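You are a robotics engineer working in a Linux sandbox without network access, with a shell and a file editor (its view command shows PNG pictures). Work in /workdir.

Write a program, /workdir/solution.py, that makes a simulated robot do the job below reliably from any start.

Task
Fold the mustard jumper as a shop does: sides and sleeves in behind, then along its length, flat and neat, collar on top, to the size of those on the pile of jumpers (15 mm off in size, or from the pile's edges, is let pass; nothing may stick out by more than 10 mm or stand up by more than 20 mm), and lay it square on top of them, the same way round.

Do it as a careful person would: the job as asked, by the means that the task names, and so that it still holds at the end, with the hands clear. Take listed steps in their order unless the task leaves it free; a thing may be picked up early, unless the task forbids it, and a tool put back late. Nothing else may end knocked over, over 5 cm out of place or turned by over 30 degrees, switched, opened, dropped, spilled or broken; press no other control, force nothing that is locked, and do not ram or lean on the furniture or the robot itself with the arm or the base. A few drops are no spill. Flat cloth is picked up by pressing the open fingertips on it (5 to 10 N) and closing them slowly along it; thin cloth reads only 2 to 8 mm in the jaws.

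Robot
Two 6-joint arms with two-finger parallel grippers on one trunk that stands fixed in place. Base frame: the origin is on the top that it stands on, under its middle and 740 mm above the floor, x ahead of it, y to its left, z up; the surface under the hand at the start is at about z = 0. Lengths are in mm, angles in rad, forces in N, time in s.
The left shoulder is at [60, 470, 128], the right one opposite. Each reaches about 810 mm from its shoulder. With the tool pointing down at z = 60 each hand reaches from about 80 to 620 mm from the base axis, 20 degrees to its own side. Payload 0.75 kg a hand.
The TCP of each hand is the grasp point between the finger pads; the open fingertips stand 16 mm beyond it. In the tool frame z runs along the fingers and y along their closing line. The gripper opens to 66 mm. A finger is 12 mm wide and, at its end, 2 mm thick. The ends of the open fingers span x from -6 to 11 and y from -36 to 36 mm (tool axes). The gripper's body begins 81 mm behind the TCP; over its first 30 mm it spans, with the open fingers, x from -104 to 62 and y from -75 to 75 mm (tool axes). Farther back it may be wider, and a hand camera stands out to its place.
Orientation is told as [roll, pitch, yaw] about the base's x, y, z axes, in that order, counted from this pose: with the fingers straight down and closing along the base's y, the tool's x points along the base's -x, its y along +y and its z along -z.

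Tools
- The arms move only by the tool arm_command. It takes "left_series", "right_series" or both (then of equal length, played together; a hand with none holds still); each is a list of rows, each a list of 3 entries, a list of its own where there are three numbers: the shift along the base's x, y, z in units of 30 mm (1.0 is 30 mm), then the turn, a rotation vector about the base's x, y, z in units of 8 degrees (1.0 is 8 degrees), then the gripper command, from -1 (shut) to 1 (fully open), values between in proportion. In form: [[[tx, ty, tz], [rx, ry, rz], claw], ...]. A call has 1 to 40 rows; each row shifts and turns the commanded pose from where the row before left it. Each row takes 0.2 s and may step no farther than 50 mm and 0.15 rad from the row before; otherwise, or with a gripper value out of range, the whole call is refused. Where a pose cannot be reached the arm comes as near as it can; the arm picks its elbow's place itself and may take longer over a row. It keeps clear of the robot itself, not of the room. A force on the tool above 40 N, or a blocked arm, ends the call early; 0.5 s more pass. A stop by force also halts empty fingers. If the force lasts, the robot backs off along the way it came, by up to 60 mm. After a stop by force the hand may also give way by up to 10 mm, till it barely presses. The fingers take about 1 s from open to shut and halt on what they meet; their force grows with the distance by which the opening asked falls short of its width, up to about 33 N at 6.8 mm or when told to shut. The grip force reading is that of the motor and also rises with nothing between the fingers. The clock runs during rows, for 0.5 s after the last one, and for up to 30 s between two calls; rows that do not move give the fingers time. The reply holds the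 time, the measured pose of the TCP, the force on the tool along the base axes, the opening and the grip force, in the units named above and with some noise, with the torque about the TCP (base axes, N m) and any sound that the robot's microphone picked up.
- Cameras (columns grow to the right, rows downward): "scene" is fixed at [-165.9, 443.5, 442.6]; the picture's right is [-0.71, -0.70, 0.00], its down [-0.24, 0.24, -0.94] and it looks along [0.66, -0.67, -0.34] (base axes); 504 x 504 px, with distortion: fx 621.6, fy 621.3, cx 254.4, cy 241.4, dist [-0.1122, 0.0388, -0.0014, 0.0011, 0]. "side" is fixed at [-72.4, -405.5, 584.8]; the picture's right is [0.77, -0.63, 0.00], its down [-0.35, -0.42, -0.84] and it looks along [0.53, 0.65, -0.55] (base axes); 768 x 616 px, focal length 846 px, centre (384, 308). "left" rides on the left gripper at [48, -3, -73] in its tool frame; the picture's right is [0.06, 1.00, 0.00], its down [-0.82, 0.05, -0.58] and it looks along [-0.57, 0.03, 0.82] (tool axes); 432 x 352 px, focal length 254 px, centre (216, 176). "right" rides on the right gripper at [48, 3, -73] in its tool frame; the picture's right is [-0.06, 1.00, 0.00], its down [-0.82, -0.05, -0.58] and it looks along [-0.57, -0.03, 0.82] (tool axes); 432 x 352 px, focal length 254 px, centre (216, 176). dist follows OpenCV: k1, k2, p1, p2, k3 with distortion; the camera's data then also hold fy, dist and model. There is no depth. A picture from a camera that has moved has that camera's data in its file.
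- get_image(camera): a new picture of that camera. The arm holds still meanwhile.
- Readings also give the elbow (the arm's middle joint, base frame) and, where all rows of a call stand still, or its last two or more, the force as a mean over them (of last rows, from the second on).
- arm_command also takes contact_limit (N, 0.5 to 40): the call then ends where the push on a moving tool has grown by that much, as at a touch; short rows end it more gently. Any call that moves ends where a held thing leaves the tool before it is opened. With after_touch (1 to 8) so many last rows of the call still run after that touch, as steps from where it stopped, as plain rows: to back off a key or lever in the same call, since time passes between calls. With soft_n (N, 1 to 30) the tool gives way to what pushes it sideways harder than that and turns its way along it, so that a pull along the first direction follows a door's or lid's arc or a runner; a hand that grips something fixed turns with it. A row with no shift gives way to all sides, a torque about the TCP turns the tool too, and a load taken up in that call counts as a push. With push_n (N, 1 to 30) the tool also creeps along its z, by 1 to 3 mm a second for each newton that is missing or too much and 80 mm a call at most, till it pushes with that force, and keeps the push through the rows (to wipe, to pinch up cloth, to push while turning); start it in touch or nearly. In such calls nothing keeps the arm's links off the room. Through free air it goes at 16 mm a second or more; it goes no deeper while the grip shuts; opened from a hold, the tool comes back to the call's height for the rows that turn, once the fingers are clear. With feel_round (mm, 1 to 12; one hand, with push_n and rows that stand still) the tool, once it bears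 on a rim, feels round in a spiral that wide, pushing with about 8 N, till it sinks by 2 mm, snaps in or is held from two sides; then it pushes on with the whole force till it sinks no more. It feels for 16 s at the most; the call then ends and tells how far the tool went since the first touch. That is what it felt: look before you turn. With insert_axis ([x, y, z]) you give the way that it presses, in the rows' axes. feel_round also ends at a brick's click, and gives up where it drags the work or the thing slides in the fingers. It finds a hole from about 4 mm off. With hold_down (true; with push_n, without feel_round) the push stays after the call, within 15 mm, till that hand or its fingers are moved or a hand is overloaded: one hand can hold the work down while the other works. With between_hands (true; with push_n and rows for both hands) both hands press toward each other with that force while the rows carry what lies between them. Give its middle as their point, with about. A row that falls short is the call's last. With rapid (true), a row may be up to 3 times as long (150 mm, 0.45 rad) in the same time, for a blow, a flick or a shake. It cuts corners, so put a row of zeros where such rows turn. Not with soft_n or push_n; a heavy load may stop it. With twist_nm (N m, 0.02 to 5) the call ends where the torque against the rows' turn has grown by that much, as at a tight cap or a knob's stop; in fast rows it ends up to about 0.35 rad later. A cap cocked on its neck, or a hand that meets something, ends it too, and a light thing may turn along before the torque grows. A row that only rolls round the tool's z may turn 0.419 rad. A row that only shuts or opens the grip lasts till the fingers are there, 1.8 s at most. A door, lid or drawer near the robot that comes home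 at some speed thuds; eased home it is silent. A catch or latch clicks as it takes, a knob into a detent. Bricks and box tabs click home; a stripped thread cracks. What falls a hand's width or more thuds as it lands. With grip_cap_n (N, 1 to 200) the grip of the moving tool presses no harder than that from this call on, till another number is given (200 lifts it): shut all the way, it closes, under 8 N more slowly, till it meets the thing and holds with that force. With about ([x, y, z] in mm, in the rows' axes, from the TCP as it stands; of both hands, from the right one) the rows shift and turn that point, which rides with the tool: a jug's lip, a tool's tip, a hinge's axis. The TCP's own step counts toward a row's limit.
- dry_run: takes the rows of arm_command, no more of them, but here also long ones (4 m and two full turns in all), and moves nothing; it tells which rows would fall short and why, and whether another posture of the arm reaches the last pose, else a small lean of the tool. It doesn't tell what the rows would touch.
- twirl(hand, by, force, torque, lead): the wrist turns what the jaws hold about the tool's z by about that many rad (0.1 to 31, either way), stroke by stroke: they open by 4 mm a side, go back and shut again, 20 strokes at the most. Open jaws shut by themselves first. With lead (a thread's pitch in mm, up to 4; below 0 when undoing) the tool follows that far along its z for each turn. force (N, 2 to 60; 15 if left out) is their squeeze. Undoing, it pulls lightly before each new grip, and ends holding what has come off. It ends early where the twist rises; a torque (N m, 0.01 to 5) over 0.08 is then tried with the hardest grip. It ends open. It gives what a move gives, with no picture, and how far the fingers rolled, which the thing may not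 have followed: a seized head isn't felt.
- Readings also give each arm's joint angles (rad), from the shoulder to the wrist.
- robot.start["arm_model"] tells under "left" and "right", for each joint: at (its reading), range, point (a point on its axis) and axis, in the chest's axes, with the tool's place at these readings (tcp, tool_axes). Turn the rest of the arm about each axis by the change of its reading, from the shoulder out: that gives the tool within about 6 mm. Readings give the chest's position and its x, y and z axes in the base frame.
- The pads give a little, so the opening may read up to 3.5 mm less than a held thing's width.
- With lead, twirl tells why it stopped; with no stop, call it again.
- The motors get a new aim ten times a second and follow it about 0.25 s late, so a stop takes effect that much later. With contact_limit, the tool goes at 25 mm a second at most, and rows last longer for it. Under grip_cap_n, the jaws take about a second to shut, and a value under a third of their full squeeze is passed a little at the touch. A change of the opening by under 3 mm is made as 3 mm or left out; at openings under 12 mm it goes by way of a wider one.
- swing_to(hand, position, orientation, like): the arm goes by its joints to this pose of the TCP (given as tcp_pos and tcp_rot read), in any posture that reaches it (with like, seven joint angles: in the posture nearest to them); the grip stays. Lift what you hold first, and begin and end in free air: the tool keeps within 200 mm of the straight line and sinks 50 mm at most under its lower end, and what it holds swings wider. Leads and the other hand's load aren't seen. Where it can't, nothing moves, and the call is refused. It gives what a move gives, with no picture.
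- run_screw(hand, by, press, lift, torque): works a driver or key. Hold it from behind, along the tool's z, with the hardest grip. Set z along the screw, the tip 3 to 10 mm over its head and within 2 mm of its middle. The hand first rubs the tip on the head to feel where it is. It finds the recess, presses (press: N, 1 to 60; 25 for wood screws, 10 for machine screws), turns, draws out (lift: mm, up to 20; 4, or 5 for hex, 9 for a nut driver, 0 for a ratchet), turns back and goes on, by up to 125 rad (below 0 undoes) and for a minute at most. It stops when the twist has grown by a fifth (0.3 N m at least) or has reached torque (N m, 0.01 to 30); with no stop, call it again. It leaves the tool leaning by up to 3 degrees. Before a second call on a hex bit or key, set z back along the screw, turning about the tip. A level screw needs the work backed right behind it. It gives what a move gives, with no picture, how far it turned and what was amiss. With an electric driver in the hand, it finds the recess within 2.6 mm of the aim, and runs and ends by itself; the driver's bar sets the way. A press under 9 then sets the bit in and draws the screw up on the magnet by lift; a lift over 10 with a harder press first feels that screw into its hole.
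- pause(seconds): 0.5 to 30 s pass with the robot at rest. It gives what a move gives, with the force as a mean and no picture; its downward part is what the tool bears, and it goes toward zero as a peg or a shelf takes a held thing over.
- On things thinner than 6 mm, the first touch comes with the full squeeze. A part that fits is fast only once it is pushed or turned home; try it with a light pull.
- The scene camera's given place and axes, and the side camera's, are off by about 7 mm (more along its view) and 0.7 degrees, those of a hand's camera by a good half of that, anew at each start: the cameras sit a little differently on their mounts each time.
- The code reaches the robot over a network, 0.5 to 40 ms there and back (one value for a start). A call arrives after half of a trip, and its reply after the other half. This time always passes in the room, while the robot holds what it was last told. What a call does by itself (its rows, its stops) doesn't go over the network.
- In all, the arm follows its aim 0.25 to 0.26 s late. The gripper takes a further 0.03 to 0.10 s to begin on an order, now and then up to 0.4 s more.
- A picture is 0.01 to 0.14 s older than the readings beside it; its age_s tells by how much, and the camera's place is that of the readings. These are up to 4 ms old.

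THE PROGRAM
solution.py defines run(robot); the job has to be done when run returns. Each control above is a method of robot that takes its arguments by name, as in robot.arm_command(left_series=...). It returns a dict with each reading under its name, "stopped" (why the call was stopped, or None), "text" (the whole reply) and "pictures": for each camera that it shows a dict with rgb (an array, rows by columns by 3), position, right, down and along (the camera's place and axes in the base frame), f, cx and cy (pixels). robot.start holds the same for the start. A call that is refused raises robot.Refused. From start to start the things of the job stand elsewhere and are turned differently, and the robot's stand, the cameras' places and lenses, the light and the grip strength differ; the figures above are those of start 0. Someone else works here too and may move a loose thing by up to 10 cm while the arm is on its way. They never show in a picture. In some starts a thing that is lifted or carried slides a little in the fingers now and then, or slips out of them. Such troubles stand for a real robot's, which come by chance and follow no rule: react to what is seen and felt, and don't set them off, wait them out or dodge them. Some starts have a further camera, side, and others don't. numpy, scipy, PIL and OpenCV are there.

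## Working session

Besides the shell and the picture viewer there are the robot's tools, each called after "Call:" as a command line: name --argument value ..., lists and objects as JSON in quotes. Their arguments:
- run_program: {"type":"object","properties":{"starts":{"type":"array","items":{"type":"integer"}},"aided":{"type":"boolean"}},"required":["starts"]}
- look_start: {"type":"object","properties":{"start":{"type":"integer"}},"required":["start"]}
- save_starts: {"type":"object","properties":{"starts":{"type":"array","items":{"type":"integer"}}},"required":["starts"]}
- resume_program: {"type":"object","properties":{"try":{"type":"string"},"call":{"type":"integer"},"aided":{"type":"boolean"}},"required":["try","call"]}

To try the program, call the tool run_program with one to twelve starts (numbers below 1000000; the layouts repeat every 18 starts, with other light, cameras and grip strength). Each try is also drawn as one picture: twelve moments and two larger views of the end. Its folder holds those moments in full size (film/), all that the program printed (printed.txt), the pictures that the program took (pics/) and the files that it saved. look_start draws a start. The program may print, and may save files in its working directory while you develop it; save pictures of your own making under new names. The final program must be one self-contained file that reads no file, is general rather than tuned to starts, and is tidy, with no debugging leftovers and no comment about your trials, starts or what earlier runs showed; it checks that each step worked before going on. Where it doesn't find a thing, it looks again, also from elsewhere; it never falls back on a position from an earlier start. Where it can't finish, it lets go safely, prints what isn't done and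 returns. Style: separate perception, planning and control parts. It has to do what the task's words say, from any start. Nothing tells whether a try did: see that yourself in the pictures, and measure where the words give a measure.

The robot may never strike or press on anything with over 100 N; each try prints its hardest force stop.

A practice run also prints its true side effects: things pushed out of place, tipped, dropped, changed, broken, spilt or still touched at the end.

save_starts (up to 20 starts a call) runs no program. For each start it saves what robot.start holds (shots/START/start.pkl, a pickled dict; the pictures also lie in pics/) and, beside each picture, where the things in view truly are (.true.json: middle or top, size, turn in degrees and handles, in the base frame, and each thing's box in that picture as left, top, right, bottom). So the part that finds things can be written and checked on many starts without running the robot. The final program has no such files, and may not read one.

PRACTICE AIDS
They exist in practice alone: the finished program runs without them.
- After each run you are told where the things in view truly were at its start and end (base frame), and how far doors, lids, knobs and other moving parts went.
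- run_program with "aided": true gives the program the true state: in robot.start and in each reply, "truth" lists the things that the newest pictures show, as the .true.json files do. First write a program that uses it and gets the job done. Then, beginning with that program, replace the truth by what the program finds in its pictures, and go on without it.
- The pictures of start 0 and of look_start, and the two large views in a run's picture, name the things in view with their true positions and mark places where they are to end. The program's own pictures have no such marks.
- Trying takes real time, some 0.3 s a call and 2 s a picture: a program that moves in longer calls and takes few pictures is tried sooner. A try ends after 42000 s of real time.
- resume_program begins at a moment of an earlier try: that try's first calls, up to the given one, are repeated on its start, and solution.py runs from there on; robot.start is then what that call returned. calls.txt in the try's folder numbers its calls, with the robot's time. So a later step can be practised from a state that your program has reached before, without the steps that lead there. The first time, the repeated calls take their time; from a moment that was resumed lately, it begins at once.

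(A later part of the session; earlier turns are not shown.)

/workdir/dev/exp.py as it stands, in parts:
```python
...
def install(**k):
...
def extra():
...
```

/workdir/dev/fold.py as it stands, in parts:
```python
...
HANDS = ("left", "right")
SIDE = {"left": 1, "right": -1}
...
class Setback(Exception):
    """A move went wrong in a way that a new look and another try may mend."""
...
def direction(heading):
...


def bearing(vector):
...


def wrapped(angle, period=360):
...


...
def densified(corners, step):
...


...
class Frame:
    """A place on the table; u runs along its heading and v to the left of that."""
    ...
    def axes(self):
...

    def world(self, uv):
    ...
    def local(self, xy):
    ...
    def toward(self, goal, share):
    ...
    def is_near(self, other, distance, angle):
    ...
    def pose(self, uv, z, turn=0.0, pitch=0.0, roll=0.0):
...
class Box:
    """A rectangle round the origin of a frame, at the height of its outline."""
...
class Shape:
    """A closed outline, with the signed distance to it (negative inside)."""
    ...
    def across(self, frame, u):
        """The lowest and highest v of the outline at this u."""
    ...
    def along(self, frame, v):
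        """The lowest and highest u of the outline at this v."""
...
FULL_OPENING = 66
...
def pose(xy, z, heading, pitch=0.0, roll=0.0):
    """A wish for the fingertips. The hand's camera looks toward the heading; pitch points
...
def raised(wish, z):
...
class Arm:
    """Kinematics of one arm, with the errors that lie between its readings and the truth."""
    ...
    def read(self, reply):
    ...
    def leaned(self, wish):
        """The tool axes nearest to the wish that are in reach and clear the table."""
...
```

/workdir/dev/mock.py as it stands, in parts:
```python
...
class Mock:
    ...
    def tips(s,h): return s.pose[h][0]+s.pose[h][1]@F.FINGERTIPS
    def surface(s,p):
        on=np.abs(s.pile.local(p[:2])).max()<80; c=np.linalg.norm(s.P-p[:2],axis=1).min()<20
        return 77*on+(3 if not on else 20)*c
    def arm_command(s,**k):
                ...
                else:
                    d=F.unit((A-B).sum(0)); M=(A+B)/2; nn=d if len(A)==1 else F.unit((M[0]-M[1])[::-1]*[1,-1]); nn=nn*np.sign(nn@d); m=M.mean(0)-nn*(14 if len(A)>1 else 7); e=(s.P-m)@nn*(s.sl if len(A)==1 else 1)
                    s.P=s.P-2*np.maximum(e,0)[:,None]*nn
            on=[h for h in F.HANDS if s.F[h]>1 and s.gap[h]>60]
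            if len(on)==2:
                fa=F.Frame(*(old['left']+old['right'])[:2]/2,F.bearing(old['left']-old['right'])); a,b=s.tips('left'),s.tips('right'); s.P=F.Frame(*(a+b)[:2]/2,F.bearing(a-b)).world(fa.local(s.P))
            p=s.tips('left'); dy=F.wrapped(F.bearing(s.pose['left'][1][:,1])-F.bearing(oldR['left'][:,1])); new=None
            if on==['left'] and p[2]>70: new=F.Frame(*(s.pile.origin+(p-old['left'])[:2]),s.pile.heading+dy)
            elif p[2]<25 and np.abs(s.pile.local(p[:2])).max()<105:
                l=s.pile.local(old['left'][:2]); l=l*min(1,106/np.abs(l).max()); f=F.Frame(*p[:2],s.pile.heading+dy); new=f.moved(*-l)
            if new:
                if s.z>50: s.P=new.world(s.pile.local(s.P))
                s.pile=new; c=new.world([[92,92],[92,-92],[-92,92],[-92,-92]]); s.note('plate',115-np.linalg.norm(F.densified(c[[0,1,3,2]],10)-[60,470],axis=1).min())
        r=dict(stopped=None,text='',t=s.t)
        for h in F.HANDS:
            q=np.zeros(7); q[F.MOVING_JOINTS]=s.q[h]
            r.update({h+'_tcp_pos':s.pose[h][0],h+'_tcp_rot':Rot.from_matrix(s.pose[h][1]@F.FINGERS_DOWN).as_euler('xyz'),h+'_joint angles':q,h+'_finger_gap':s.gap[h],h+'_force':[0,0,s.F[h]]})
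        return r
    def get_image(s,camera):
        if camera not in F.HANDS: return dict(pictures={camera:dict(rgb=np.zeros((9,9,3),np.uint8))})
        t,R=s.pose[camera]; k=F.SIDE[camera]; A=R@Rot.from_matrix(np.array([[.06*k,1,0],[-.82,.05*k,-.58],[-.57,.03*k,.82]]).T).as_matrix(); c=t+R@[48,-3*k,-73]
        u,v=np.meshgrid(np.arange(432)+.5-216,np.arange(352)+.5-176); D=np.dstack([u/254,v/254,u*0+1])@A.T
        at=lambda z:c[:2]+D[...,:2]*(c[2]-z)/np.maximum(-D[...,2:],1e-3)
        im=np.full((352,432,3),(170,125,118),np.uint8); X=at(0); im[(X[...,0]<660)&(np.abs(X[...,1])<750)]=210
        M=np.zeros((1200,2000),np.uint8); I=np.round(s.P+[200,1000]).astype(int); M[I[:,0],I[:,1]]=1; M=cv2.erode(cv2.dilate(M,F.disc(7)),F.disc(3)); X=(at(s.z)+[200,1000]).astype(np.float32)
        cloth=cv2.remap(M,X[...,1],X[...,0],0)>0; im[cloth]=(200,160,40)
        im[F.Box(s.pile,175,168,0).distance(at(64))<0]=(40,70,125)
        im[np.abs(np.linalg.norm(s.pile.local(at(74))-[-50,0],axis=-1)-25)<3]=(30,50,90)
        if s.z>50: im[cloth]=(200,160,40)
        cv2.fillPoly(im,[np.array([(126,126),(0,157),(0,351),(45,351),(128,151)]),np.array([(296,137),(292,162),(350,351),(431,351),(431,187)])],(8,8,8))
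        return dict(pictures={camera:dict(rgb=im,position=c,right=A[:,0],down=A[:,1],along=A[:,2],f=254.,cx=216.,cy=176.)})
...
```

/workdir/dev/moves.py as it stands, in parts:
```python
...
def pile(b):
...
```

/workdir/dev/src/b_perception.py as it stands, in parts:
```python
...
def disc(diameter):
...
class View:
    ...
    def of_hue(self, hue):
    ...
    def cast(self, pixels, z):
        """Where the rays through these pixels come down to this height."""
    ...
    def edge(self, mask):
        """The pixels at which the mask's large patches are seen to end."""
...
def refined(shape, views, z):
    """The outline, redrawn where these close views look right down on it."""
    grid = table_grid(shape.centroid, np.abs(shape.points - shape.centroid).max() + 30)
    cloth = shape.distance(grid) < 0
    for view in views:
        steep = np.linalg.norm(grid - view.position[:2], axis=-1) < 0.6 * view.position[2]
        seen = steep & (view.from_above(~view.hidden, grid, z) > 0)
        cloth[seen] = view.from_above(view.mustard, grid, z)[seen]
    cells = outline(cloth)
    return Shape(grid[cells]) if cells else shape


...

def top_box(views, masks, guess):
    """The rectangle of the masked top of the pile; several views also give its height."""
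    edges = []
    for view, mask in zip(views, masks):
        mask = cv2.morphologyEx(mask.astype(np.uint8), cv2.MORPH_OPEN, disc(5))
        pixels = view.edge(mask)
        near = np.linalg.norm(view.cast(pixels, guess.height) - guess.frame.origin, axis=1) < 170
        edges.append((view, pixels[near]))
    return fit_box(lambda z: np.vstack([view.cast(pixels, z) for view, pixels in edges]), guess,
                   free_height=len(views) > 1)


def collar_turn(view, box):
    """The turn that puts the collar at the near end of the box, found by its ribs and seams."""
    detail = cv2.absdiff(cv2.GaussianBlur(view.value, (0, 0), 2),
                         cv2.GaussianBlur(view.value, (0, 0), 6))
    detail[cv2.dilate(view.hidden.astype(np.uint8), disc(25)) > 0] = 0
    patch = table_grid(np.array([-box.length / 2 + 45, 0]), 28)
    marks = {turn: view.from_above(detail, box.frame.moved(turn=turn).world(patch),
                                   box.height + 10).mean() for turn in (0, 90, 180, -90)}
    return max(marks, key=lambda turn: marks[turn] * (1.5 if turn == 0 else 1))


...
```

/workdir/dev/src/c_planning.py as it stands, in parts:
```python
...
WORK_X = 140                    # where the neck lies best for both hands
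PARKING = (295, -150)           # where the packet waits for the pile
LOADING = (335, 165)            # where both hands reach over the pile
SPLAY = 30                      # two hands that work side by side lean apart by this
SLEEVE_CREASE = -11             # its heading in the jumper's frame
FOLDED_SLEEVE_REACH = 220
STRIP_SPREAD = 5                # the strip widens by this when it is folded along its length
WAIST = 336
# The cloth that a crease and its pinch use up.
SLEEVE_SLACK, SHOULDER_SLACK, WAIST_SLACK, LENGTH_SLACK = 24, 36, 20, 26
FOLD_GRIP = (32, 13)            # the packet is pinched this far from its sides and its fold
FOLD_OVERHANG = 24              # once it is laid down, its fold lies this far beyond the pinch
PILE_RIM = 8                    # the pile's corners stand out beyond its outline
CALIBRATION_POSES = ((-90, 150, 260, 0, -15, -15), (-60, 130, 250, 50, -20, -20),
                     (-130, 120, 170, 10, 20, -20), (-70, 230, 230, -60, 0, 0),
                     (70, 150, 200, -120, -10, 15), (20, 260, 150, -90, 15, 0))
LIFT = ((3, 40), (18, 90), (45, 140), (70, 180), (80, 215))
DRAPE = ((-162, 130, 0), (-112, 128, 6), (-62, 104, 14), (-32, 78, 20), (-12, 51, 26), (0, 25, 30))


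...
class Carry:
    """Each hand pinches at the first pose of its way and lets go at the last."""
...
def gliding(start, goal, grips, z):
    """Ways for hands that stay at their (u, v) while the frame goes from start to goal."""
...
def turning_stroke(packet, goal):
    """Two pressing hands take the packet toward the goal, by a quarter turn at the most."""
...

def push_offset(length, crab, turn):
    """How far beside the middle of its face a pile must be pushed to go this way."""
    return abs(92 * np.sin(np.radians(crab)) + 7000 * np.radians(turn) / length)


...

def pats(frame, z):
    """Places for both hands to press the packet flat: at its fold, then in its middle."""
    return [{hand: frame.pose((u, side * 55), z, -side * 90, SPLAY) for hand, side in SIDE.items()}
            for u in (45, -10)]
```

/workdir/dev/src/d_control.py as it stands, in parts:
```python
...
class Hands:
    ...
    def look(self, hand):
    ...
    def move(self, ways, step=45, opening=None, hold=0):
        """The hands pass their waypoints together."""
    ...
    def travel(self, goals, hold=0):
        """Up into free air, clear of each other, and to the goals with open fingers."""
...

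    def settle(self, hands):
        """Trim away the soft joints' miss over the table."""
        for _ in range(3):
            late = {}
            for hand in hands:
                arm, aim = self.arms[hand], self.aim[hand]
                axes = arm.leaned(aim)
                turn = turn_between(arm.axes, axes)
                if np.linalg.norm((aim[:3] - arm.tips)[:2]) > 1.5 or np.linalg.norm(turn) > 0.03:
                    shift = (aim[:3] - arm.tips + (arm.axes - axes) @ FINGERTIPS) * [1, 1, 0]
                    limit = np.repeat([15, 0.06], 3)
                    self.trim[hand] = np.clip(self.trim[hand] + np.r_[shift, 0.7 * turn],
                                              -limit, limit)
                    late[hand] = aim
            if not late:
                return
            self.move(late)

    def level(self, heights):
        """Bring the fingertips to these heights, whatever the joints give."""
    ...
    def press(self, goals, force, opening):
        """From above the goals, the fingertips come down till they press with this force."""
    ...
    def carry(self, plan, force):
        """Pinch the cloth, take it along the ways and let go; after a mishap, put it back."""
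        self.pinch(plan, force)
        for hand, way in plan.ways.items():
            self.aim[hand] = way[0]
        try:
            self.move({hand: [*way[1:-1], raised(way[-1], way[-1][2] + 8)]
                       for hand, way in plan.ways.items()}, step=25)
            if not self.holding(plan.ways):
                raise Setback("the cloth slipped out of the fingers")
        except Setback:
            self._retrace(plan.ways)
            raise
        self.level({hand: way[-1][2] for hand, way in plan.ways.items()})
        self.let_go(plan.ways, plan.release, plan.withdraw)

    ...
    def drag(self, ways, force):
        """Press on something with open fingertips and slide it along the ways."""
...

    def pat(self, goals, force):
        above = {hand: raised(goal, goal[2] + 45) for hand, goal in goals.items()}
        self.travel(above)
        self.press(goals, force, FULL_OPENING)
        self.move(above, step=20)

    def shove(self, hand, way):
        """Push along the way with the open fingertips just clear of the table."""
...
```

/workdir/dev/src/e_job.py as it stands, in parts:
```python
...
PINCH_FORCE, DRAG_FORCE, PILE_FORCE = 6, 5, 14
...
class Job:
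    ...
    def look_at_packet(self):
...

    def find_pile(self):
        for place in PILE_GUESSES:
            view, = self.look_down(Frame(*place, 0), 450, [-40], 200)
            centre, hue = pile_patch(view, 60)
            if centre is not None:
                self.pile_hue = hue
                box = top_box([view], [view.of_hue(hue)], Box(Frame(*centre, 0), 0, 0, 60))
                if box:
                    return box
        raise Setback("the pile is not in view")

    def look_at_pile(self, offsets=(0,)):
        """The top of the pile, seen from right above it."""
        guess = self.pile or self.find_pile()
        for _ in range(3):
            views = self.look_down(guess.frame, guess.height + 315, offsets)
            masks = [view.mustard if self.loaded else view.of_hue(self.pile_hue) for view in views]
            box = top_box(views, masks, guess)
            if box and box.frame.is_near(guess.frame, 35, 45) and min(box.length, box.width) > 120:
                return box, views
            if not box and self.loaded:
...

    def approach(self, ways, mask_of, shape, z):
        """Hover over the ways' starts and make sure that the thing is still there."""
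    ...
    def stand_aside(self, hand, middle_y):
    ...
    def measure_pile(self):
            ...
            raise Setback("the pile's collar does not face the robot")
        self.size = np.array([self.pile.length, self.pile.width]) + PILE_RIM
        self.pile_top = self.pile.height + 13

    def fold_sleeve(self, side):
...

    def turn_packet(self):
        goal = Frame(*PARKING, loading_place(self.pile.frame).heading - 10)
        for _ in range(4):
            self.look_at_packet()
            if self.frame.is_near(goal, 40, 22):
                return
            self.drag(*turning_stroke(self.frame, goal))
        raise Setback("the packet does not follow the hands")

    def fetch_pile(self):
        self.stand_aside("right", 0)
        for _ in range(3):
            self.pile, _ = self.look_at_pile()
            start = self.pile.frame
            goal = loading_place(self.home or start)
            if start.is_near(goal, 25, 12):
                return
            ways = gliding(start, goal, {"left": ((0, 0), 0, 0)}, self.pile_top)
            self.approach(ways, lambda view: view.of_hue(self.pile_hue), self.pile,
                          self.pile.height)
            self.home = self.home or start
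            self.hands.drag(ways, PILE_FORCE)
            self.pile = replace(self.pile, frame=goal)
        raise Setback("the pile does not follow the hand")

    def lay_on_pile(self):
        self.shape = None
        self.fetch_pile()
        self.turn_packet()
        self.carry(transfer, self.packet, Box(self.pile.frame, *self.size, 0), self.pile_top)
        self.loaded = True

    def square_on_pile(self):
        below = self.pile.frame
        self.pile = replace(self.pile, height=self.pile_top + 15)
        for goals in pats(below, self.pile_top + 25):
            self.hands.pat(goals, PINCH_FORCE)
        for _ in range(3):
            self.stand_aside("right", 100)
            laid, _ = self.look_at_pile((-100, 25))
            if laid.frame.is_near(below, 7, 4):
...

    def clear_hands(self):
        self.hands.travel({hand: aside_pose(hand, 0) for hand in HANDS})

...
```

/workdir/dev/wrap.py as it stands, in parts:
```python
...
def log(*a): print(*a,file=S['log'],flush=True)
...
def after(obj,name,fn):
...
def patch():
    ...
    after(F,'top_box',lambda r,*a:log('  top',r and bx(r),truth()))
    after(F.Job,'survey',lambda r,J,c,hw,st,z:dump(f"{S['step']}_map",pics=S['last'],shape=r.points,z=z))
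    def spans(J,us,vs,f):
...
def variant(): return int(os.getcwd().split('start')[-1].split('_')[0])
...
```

```bash
cd /workdir/dev; cp -r src /tmp/src_025; python3 - <<'E'
import re
def sub(f,a,b):
    s=open(f).read(); assert s.count(a)==1,(f,a,s.count(a)); open(f,'w').write(s.replace(a,b))
P='src/c_planning.py'; J='src/e_job.py'; C='src/d_control.py'; B='src/b_perception.py'
sub(P,'''PARKING = (295, -150)           # where the packet waits for the pile
LOADING = (335, 165)            # where both hands reach over the pile
''','''PARKING = Frame(290, -155, -3)  # where the packet waits for the pile
# Between these places of the pile both hands reach over it without leaning further.
LOADING = Frame(305, 155, -12), Frame(345, 160, -24)
''')
sub(P,'''STRIP_SPREAD = 5                # the strip widens by this when it is folded along its length
''','''STRIP_SPREAD = 5                # the strip widens by this when it is folded along its length
''')
sub(P,'''SLEEVE_SLACK, SHOULDER_SLACK, WAIST_SLACK, LENGTH_SLACK = 24, 36, 20, 26
''','''SLEEVE_SLACK, SHOULDER_SLACK, WAIST_SLACK, LENGTH_SLACK = 30, 36, 20, 26
''')
sub(P,'''FOLD_OVERHANG = 24              # once it is laid down, its fold lies this far beyond the pinch
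PILE_RIM = 8                    # the pile's corners stand out beyond its outline
''','''FOLD_OVERHANG = 22              # once it is laid down, its fold lies this far beyond the pinch
PUSH_BEND = 0.18                # a pushed pile follows curves up to this, in degrees a mm
''')
sub(P,'''LIFT = ((3, 40), (18, 90), (45, 140), (70, 180), (80, 215))
DRAPE = ((-162, 130, 0), (-112, 128, 6), (-62, 104, 14), (-32, 78, 20), (-12, 51, 26), (0, 25, 30))
''','''LIFT = ((3, 0, 40), (18, 0, 90), (42, 0, 140), (62, 0, 180), (68, 15, 212), (55, 65, 250))
DRAPE = ((-162, 139, 0), (-112, 137, 6), (-62, 113, 14), (-32, 87, 20), (-12, 60, 26), (0, 34, 30))
''')
s=open(P).read()
a=s.index('def push_offset'); b=s.index('def pats')
s=s[:a]+'''def push_course(start, goal):
    """A pushed pile goes square to the pushed face, so it has to be steered to its goal.
    Gives the way that face looks, the curve's bends at both ends, and how badly they serve."""
    chord = goal.origin - start.origin
    length, turn = np.linalg.norm(chord), goal.heading - start.heading
    face = 90 * round(wrapped(bearing(chord) - start.heading - turn / 2) / 90)
    slant = wrapped(bearing(chord) - start.heading - face)
    first, last = np.meshgrid(*[np.linspace(-PUSH_BEND, PUSH_BEND, 41) * length] * 2)
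    cost = (length * np.radians((2 * first + last) / 6 - slant)) ** 2 \\
        + ((first + last) / 2 - turn) ** 2 + 1000 * (first ** 2 + last ** 2) / length ** 2
    return face, first.flat[cost.argmin()], last.flat[cost.argmin()], cost.min()


def loading_place(home):
    """The pile's frame for loading, turned so that one push takes it home again."""
    places = [Frame.toward(*LOADING, share) for share in np.linspace(0, 1, 7)]
    return min(places, key=lambda place: push_course(place, home)[-1])


def pile_push(start, goal, half_size):
    """The left hand's way behind one face of the pile, and where that takes the pile."""
    face, first, last, _ = push_course(start, goal)
    chord = goal.origin - start.origin
    shares = np.linspace(0, 1, int(np.linalg.norm(chord) / 15) + 2)
    headings = start.heading + first * shares + (last - first) * shares ** 2 / 2
    steps = direction(face + (headings[1:] + headings[:-1]) / 2).T
    course = np.vstack([np.zeros(2), np.cumsum(steps, axis=0)])
    course *= chord @ course[-1] / (course[-1] @ course[-1])
    frames = [Frame(*(start.origin + xy), heading) for xy, heading in zip(course, headings)]
    behind = -direction(face) * half_size
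    lean = (face, 32) if face in (0, -90) else (face - 180 * np.sign(face), -32)
    way = [frame.pose(behind, 6, *lean) for frame in frames]
    clear = [frame.pose(behind - 42 * direction(face), 6, *lean) for frame in (start, frames[-1])]
    return np.array([clear[0], *way, clear[1]]), frames[-1]


def over_far_edge(pile, z):
    return {hand: pile.frame.pose((pile.length / 2, side * 55), z, -side * 90, SPLAY)
            for hand, side in SIDE.items()}


def transfer(shape, packet, pile, pile_top, far_edges):
    """The packet hangs from its fold and is trailed over the pile, collar first."""
    frame = packet.frame
    edges = shape.across(frame, -packet.length / 2 + 25)
    middle, half_gap = edges.mean(), max(np.ptp(edges) / 2 - FOLD_GRIP[0], 54)
    hanging = pile_top + packet.length + 22
    ways = {}
    for hand, side in SIDE.items():
        grip = middle + side * half_gap
        fold = shape.along(frame, grip)[0] + FOLD_GRIP[1]
        way = [frame.pose((fold + u, grip + v), z, -side * 90, SPLAY)
               for u, v, z in ((0, 0, 10), *LIFT)]
        release = far_edges[hand] - FOLD_OVERHANG
        course = [(-115, -150, hanging, 0), (-135, -55, hanging - 10, 0),
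                  (-135, 0, pile_top + 146, 0)]
        course += [(release + u, 0, pile_top + z, trail) for u, z, trail in DRAPE]
        way += [pile.pose((u, v + side * (half_gap - 1)), z, -side * 90, SPLAY, -side * trail)
                for u, v, z, trail in course]
        ways[hand] = np.array(way)
    return Carry(ways, 46, (*26 * pile.axes[0], 18), 32)


'''+s[b:]
open(P,'w').write(s)
E
./build.sh; cat > lean.py <<'E'
import pickle,numpy as np,fold as F
from scipy.spatial.transform import Rotation as R
st=pickle.load(open('/workdir/shots/0/start.pkl','rb')); A={h:F.Arm(st,h) for h in F.HANDS}
def leans(h,way):
    o=[]
    for w in way:
        _,r,p=R.from_matrix(A[h].leaned(w)@F.FINGERS_DOWN).as_euler('ZXY',True); o.append(f'{-p:.0f}')
    return ' '.join(o)
def tr(load,pk):
    sh=F.Shape(pk.world(F.densified(np.array([[-87,-87],[87,-87],[87,87],[-87,87.]]),1)))
    return F.transfer(sh,F.Box(pk,174,174,0),load,68,dict(left=86,right=86)).ways
if __name__=='__main__':
  for load in F.LOADING:
    for pk in (F.PARKING,F.Frame(300,-170,-12)):
        w=tr(load,pk); print(load,pk)
        for h in F.HANDS: print('  ',h[0],leans(h,w[h]))
    print(np.round((w['left']+w['right'])[:,:3]/2).astype(int).tolist())
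  LAY=pickle.load(open('layouts.pk','rb'))
  for n,L in (LAY.items() if isinstance(LAY,dict) else enumerate(LAY)):
    p=L['pile'].get('blue') or L['pile'].get('green')
    if not p: continue
    home=F.Frame(*p[0],p[1]); s=F.loading_place(home); f,a,b,c=F.push_course(s,home); way,r=F.pile_push(s,home,92); Ln=np.linalg.norm(home.origin-s.origin)
    print(n,np.round([home.x,home.y,home.heading]),np.round([s.x,s.y,s.heading]),f,np.round([a/Ln,b/Ln],2),'miss',np.round([r.x-home.x,r.y-home.y,r.heading-home.heading]),'lean',leans('left',way[::6]))
E
python3 lean.py
```

```text
Frame(x=305, y=155, heading=-12) Frame(x=290, y=-155, heading=-3)
   l 30 30 30 30 30 30 30 30 30 30 30 30 30 30 30 30
   r 30 30 30 30 30 30 30 30 30 30 30 30 30 31 32 33
Frame(x=305, y=155, heading=-12) Frame(x=300, y=-170, heading=-12)
   l 30 30 30 30 37 38 33 30 30 30 30 30 30 30 30 30
   r 30 30 30 30 30 30 30 30 30 30 30 30 30 31 32 33
[[228, -155, 10], [231, -155, 40], [245, -158, 90], [269, -163, 140], [288, -168, 180], [297, -154, 212], [295, -102, 250], [161, 32, 264], [162, 129, 254], [173, 183, 214], [209, 175, 207], [258, 165, 205], [307, 155, 181], [336, 148, 155], [356, 144, 128], [368, 142, 102]]
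Frame(x=345, y=160, heading=-24) Frame(x=290, y=-155, heading=-3)
   l 30 30 30 30 30 30 30 30 30 30 30 30 30 30 30 30
   r 30 30 30 30 30 30 30 30 33 40 37 35 32 31 30 30
Frame(x=345, y=160, heading=-24) Frame(x=300, y=-170, heading=-12)
   l 30 30 30 30 37 38 33 30 30 30 30 30 30 30 30 30
   r 30 30 30 30 30 30 30 30 33 40 37 35 32 31 30 30
[[228, -155, 10], [231, -155, 40], [245, -158, 90], [269, -163, 140], [288, -168, 180], [297, -154, 212], [295, -102, 250], [179, 70, 264], [199, 165, 254], [222, 215, 214], [255, 200, 207], [301, 180, 205], [347, 159, 181], [374, 147, 155], [393, 139, 128], [403, 134, 102]]
1 [392. 544.  18.] [345. 160. -24.] 90 [0.05 0.15] miss [ 1. -0. -2.] lean -32 -32 -32 -32 -32
3 [469. 526.  -1.] [345. 160. -24.] 90 [-0.03  0.14] miss [ 0. -0. -2.] lean -32 -32 -32 -32 -32
4 [428. 580. -27.] [305. 155. -12.] 90 [ 0.01 -0.07] miss [-1.  0.  1.] lean -25 -32 -32 -32 -32 -32
5 [425. 427.  10.] [345. 160. -24.] 90 [-0.01  0.18] miss [ -1.   0. -10.] lean -32 -32 -32 -32
6 [336. 478.  21.] [332. 158. -20.] 90 [0.11 0.14] miss [ 0. -0. -1.] lean -30 -32 -32 -32 -32
7 [449. 564.  17.] [345. 160. -24.] 90 [-0.02  0.18] miss [-3.  1. -7.] lean -32 -32 -32 -32 -32 -32
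8 [333. 529.  -9.] [305. 155. -12.] 90 [ 0.1  -0.07] miss [-1.  0.  2.] lean -25 -32 -32 -32 -32
9 [299. 556.   7.] [305. 155. -12.] 90 [0.09 0.01] miss [2. 0. 1.] lean -25 -32 -32 -32 -32
10 [329. 533. -16.] [305. 155. -12.] 90 [ 0.14 -0.15] miss [-1.  0.  2.] lean -25 -32 -32 -32 -32
11 [433. 571.  17.] [345. 160. -24.] 90 [0.   0.17] miss [-0.  0. -5.] lean -32 -32 -32 -32 -32 -32
12 [301. 605.  20.] [318. 157. -16.] 90 [0.08 0.08] miss [0. 0. 0.] lean -27 -32 -32 -32 -32 -32
13 [373. 550.  17.] [345. 160. -24.] 90 [0.1  0.11] miss [-0.  0. -1.] lean -32 -32 -32 -32 -32
14 [394. 413.   5.] [345. 160. -24.] 90 [0.09 0.13] miss [-0.  0. -1.] lean -32 -32 -32 -32
16 [456. 601. -24.] [318. 157. -16.] 90 [ 0.02 -0.05] miss [ 1. -0. -0.] lean -27 -32 -32 -32 -32 -32
```

```bash
cd /workdir/dev; python3 - <<'E'
def sub(f,a,b):
    s=open(f).read(); assert s.count(a)==1,(f,a,s.count(a)); open(f,'w').write(s.replace(a,b))
P='src/c_planning.py'; J='src/e_job.py'; C='src/d_control.py'; B='src/b_perception.py'
sub(P,'= 30, 36, 20, 26','= 30, 36, 20, 32')
sub(B,'''def collar_turn(''','''def far_end(view, mask, box):
    """The u at which a camera that hovers over the box's far edge sees that edge."""
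    u, v = box.frame.local(view.cast(view.edge(mask), box.height)).T
    near = (np.abs(u - box.length / 2) < 25) & (np.abs(v) < box.width / 2 - 25)
    if near.sum() < 10:
        raise Setback("the pile's far edge is not where it was seen")
    return np.median(u[near])


def collar_turn(''')
sub(C,'''        self.level({hand: way[-1][2] for hand, way in plan.ways.items()})
''','''        self.settle(plan.ways, 3)
        self.level({hand: way[-1][2] for hand, way in plan.ways.items()})
''')
sub(C,'''    def settle(self, hands):
''','''    def settle(self, hands, tolerance=1.5):
''')
sub(C,'''                if np.linalg.norm((aim[:3] - arm.tips)[:2]) > 1.5 or np.linalg.norm(turn) > 0.03:
''','''                miss = np.linalg.norm((aim[:3] - arm.tips)[:2])
                if max(miss, 50 * np.linalg.norm(turn)) > tolerance:
''')
sub(C,'''    def pat(self, goals, force):
        above = {hand: raised(goal, goal[2] + 45) for hand, goal in goals.items()}
        self.travel(above)
        self.press(goals, force, FULL_OPENING)
        self.move(above, step=20)
''','''    def pat(self, goals, force):
        """Press straight down and lift again; gives the heights at which the fingers bore."""
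        self.press(goals, force, FULL_OPENING)
        heights = {hand: self.arms[hand].tips[2] for hand in goals}
        self.move({hand: raised(goal, goal[2] + 45) for hand, goal in goals.items()}, step=20)
        return heights
''')
sub(J,'''        self.size = np.array([self.pile.length, self.pile.width]) + PILE_RIM
        self.pile_top = self.pile.height + 13
''','''        goal = self.pile.frame.pose((0, 0), self.pile.height + 12)
        self.approach({"left": [goal]}, self.pile_mask, self.pile, self.pile.height)
        self.pile_top = self.hands.pat({"left": goal}, PINCH_FORCE)["left"]
        self.pile = top_box(views[-1:], self.pile_mask, replace(self.pile, height=self.pile_top - 3))
        self.size = self.pile.length, self.pile.width
''')
sub(J,'''                box = top_box([view], [view.of_hue(hue)], Box(Frame(*centre, 0), 0, 0, 60))
''','''                box = top_box([view], self.pile_mask, Box(Frame(*centre, 0), 0, 0, 60))
''')
sub(J,'''            masks = [view.mustard if self.loaded else view.of_hue(self.pile_hue) for view in views]
            box = top_box(views, masks, guess)
''','''            box = top_box(views, self.pile_mask, guess)
''')
sub(J,'''    def find_pile(self):
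''','''    def pile_mask(self, view):
        return view.mustard if self.loaded else view.of_hue(self.pile_hue)

    def find_pile(self):
''')
sub(B,'''def top_box(views, masks, guess):''','''def top_box(views, mask_of, guess):''')
sub(B,'''    for view, mask in zip(views, masks):
        mask = cv2.morphologyEx(mask.astype(np.uint8), cv2.MORPH_OPEN, disc(5))
''','''    for view in views:
        mask = cv2.morphologyEx(mask_of(view).astype(np.uint8), cv2.MORPH_OPEN, disc(5))
''')
s=open(J).read()
a=s.index('    def turn_packet'); b=s.index('    def clear_hands')
s=s[:a]+'''    def turn_packet(self):
        for _ in range(4):
            self.look_at_packet()
            if self.frame.is_near(PARKING, 35, 15):
                return
            self.drag(*turning_stroke(self.frame, PARKING))
        raise Setback("the packet does not follow the hands")

    def fetch_pile(self):
        self.stand_aside("right", 0)
        for _ in range(3):
            self.pile, _ = self.look_at_pile()
            start = self.pile.frame
            goal = loading_place(self.home or start)
            if start.is_near(goal, 25, 10):
                return
            ways = gliding(start, goal, {"left": ((0, 0), 0, 0)}, self.pile_top + 6)
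            self.approach(ways, self.pile_mask, self.pile, self.pile.height)
            self.home = self.home or start
            self.hands.drag(ways, PILE_FORCE)
            self.pile = replace(self.pile, frame=goal)
        raise Setback("the pile does not follow the hand")

    def lay_on_pile(self):
        self.shape = None
        self.fetch_pile()
        self.hands.travel(over_far_edge(self.pile, self.pile_top + 45), hold=1)
        views = {hand: self.hands.look(hand) for hand in HANDS}
        far_edges = {hand: far_end(view, self.pile_mask(view), self.pile)
                     for hand, view in views.items()}
        self.turn_packet()
        self.carry(transfer, self.packet, self.pile.frame, self.pile_top, far_edges)
        self.loaded = True

    def square_on_pile(self):
        below = self.pile.frame
        self.pile = replace(self.pile, height=self.pile_top + 24)
        for goals in pats(below, self.pile_top + 32):
            self.hands.travel({hand: raised(goal, goal[2] + 45) for hand, goal in goals.items()})
            self.hands.pat(goals, PINCH_FORCE)
        self.stand_aside("right", 100)
        laid, _ = self.look_at_pile()
        if not laid.frame.is_near(below, 12, 8):
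            self.flaws.append("the jumper does not lie square on the pile")

    def return_pile(self):
        self.stand_aside("right", 0)
        for tolerance in (15, 20, 25, 35):
            self.pile = replace(self.pile, frame=self.look_at_pile()[0].frame)
            if self.pile.frame.is_near(self.home, tolerance, 15):
                return
            way, reached = pile_push(self.pile.frame, self.home, self.size[1] / 2 + 8)
            self.hands.shove("left", way)
            self.pile = replace(self.pile, frame=reached)
        raise Setback("the pile does not go back to its place")

'''+s[b:]
open(J,'w').write(s)
sub('wrap.py',"    after(F.Job,'survey'","    after(F,'far_end',lambda r,v,m,b:log(f'  far {r:.1f} of {b.length/2:.1f}'))\n    after(F.Job,'survey'")
E
./build.sh; sed -i 's/return 77\*on+(3 if not on else 20)\*c/return 68*on+(3 if not on else 20)*c/; s/if Z>70/if Z>62/; s/p\[2\]>70/p[2]>62/; s/np.abs(s.pile.local(p\[:2\])).max()<105/np.abs(s.pile.local(p[:2])).max()<92/; s/min(1,106/min(1,91/; s/F.Box(s.pile,175,168,0)/F.Box(s.pile,171,166,0)/' mock.py; export OMP_NUM_THREADS=1; seq 0 17 | xargs -P 2 -n 1 python3 mock.py 2>&1 | cut -c1-200
```

```text
0 [184.0, 0.0] (400,560,-10.0) -> (340,271,-12.7) END ['could not return: a hand fell short of its aim'] t 373 real 24 calls 303 drags 5 reseen 0 SETBACK a hand fell short of its aim
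     length pole 12 right [123. -35.  69.]
     turn pole 8 right [156. -13. 145.]
     lay clash 1 [181. 189. 278.] [157.  84. 279.]
1 [184.0, 0.0] (392,544,18.0) -> (397,269,-15.0) END ['could not return: a hand fell short of its aim'] t 372 real 24 calls 302 drags 5 reseen 0 SETBACK a hand fell short of its aim
     length pole 9 right [124. -39. 145.]
     turn pole 6 right [158. -14.  18.]
     lay clash 1 [210. 169. 282.] [167.  71. 283.]
     lay pole 5 right [164.  65. 298.]
2 [94.0, -67.0] (400,560,-10.0) -> (338,270,-13.4) END ['could not return: a hand fell short of its aim'] t 372 real 25 calls 303 drags 5 reseen 0 SETBACK a hand fell short of its aim
     sleeveL pole 9 left [250. -50. 181.]
     length pole 11 right [124. -36.  69.]
     turn pole 6 right [157. -14.  18.]
     lay clash 2 [191. 227. 230.] [167. 123. 231.]
3 [184.0, 0.0] (469,526,-1.0) -> (394,273,-23.8) END ['could not return: a hand fell short of its aim'] t 377 real 25 calls 300 drags 5 reseen 0 SETBACK a hand fell short of its aim
     length pole 12 right [123. -34. 145.]
     turn pole 8 right [157. -12.  52.]
     lay clash 1 [211. 168. 282.] [169.  69. 284.]
     lay pole 1 right [166.  64. 299.]
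4 [201.0, 13.0] (428,580,-27.0) -> (328,276,-12.0) END ['could not return: a hand fell short of its aim'] t 373 real 24 calls 306 drags 5 reseen 0 SETBACK a hand fell short of its aim
     length pole 2 left [122.  37. 145.]
     turn jump 1 right [ 262. -153.    3.]
     lay clash 1 [183. 237. 213.] [161. 132. 215.]
5 [234.0, -150.0] (425,427,10.0) -> (397,271,-19.5) END ['could not return: a hand fell short of its aim'] t 369 real 25 calls 297 drags 5 reseen 0 SETBACK a hand fell short of its aim
     sleeveL jump 2 left [ 408. -149.  155.]
     length pole 12 right [122. -36.  54.]
     turn pole 7 right [157. -12.  18.]
     lay clash 2 [233.  45. 269.] [208. -58. 269.]
     lay pole 4 right [165.  65. 299.]
6 [184.0, -50.0] (336,478,21.0) -> (380,266,-4.4) END ['could not return: a hand fell short of its aim'] t 368 real 24 calls 302 drags 5 reseen 0 SETBACK a hand fell short of its aim
     length pole 12 right [123. -34. 145.]
     turn pole 8 right [157. -12. 145.]
     lay clash 1 [200. 181. 281.] [165.  80. 282.]
     lay pole 1 right [162.  75. 297.]
7 [223.0, -63.0] (449,564,17.0) -> (397,268,-22.2) END ['could not return: a hand fell short of its aim'] t 371 real 25 calls 298 drags 5 reseen 0 SETBACK a hand fell short of its aim
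     sleeveR tilt 3 right [406. -27.  29.]
     length pole 12 right [123. -35.  55.]
     turn pole 8 right [157. -11.  72.]
     lay clash 2 [225.  64. 274.] [196. -37. 274.]
     lay pole 4 right [165.  66. 299.]
8 [123.0, -82.0] (333,529,-9.0) -> (332,269,-2.4) END ['could not return: a hand fell short of its aim'] t 375 real 26 calls 302 drags 5 reseen 0 SETBACK a hand fell short of its aim
     length pole 11 right [123. -35.  55.]
     turn pole 6 right [158. -14. 146.]
     lay clash 2 [173. 182. 278.] [153.  77. 279.]
9 [134.0, 0.0] (299,556,7.0) -> (334,269,-1.2) END ['could not return: a hand fell short of its aim'] t 373 real 24 calls 305 drags 5 reseen 0 SETBACK a hand fell short of its aim
     length pole 10 right [122. -41.  56.]
     turn pole 7 right [155. -15.  18.]
     lay clash 1 [183. 236. 214.] [162. 131. 216.]
10 [194.0, -36.0] (329,533,-16.0) -> (336,269,2.0) END ['could not return: a hand fell short of its aim'] t 375 real 25 calls 302 drags 5 reseen 0 SETBACK a hand fell short of its aim
     length pole 13 right [122. -33. 145.]
     turn pole 8 right [156. -11.  18.]
     lay clash 1 [185. 236. 214.] [164. 132. 215.]
11 [219.0, -6.0] (433,571,17.0) -> (393,267,-20.8) END ['could not return: a hand fell short of its aim'] t 371 real 25 calls 299 drags 5 reseen 0 SETBACK a hand fell short of its aim
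     length pole 12 right [123. -34.  69.]
     turn pole 7 right [158. -12. 145.]
     lay clash 1 [210. 169. 282.] [167.  71. 283.]
     lay pole 5 right [164.  66. 298.]
12 [84.0, 50.0] (301,605,20.0) -> (359,270,-6.0) END ['could not return: a hand fell short of its aim'] t 374 real 24 calls 307 drags 5 reseen 1 SETBACK a hand fell short of its aim
     cal pole 2 right [ 130. -100.  185.]
     sleeveR pole 9 right [250.  59. 170.]
     length pole 4 left [121.  36.  69.]
     turn jump 3 right [ 263. -153.    3.]
     lay clash 1 [191. 207. 263.] [163. 103. 264.]
     lay pole 1 right [157.  84. 295.]
13 [159.0, -93.0] (373,550,17.0) -> (398,268,-11.4) END ['could not return: a hand fell short of its aim'] t 370 real 24 calls 300 drags 5 reseen 0 SETBACK a hand fell short of its aim
     length pole 14 right [122. -32. 110.]
     turn pole 7 right [158. -12. 145.]
     lay clash 2 [224.  63. 274.] [195. -39. 274.]
     lay pole 4 right [165.  64. 299.]
14 [162.0, -136.0] (394,413,5.0) -> (397,265,-12.1) END ['could not return: a hand fell short of its aim'] t 366 real 25 calls 296 drags 5 reseen 0 SETBACK a hand fell short of its aim
     length pole 14 right [122. -34.  68.]
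     turn pole 8 right [158. -11. 145.]
     lay clash 2 [224.  63. 274.] [195. -39. 274.]
     lay pole 3 right [165.  64. 299.]
15 [137.0, -60.0] (400,560,-10.0) -> (342,274,-12.1) END ['could not return: a hand fell short of its aim'] t 361 real 24 calls 290 drags 4 reseen 0 SETBACK a hand fell short of its aim
     length pole 11 right [123. -35. 145.]
     turn pole 7 right [157. -13.  18.]
     lay clash 2 [184. 201. 262.] [160.  97. 263.]
17 [209.0, -1.0] (400,560,-10.0) -> (344,271,-12.2) END ['could not return: a hand fell short of its aim'] t 372 real 24 calls 301 drags 5 reseen 0 SETBACK a hand fell short of its aim
     length pole 10 right [123. -37. 144.]
     turn pole 7 right [157. -13.  51.]
     lay clash 1 [191. 229. 229.] [166. 125. 231.]
16 [258.0, 7.0] (456,601,-24.0) -> (336,256,-16.1) END ['could not return: a hand fell short of its aim'] t 371 real 25 calls 300 drags 5 reseen 0 SETBACK a hand fell short of its aim
     length pole 12 right [122. -35. 110.]
     turn pole 8 right [156. -11.  18.]
     lay clash 2 [208. -93.   3.] [ 207. -199.    3.]
     lay pole 0 right [152.  81. 294.]
     return pile 7 left [283.  97.  15.]
```

```bash
cd /workdir/dev; sed -i "s/on=np.abs(s.pile.local(p\[:2\])).max()<80;/on=np.abs(s.pile.local(p[:2])).max()<(60 if wrap.S['step']=='return' else 80);/; s/c=np.linalg.norm(s.P-p\[:2\],axis=1).min()<20/c=np.linalg.norm(s.P-p[:2],axis=1).min()<20 and wrap.S['step']!='return'/" mock.py; export OMP_NUM_THREADS=1; echo 1 5 7 10 12 16 | xargs -P 2 -n 1 python3 mock.py 2>&1 | grep -v 'length pole\|turn pole' | cut -c1-200; cat > /workdir/solution.py <<'E'
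import sys; sys.path.insert(0,'/workdir/dev')
import wrap, exp, fold
VAR={}
def run(robot):
    exp.install(**VAR.get(wrap.variant(),{})); exp.extra(); wrap.run(robot)
E
```

```text
5 [234.0, -150.0] (425,427,10.0) -> (431,430,1.0) END [] t 320 real 23 calls 266 drags 5 reseen 0
     sleeveL jump 2 left [ 408. -149.  155.]
     lay clash 2 [233.  45. 269.] [208. -58. 269.]
     lay pole 4 right [165.  65. 299.]
     return pile 11 left [296.  89.  14.]
1 [184.0, 0.0] (392,544,18.0) -> (401,548,19.4) END [] t 319 real 23 calls 272 drags 5 reseen 0
     lay clash 1 [210. 169. 282.] [167.  71. 283.]
     lay pole 5 right [164.  65. 298.]
     return pile 11 left [423. 448.  14.]
7 [223.0, -63.0] (449,564,17.0) -> (456,567,10.0) END [] t 319 real 23 calls 270 drags 5 reseen 0
     sleeveR tilt 3 right [406. -27.  29.]
     lay clash 2 [225.  64. 274.] [196. -37. 274.]
     lay pole 4 right [165.  66. 299.]
     return pile 11 left [459. 465.  14.]
10 [194.0, -36.0] (329,533,-16.0) -> (337,532,-11.5) END [] t 323 real 24 calls 273 drags 5 reseen 0
     lay clash 1 [185. 236. 214.] [164. 132. 215.]
     return pile 11 left [285.  86.  14.]
12 [84.0, 50.0] (301,605,20.0) -> (307,609,20.3) END [] t 323 real 22 calls 280 drags 5 reseen 1
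     cal pole 2 right [ 130. -100.  185.]
     sleeveR pole 9 right [250.  59. 170.]
     turn jump 3 right [ 263. -153.    3.]
     lay clash 1 [191. 207. 263.] [163. 103. 264.]
     lay pole 1 right [157.  84. 295.]
     return pile 11 left [331. 510.  13.]
16 [258.0, 7.0] (456,601,-24.0) -> (463,598,-22.3) END [] t 322 real 23 calls 273 drags 5 reseen 0
     lay clash 2 [208. -93.   3.] [ 207. -199.    3.]
     lay pole 0 right [152.  81. 294.]
     return pile 11 left [282.  86.  14.]
```

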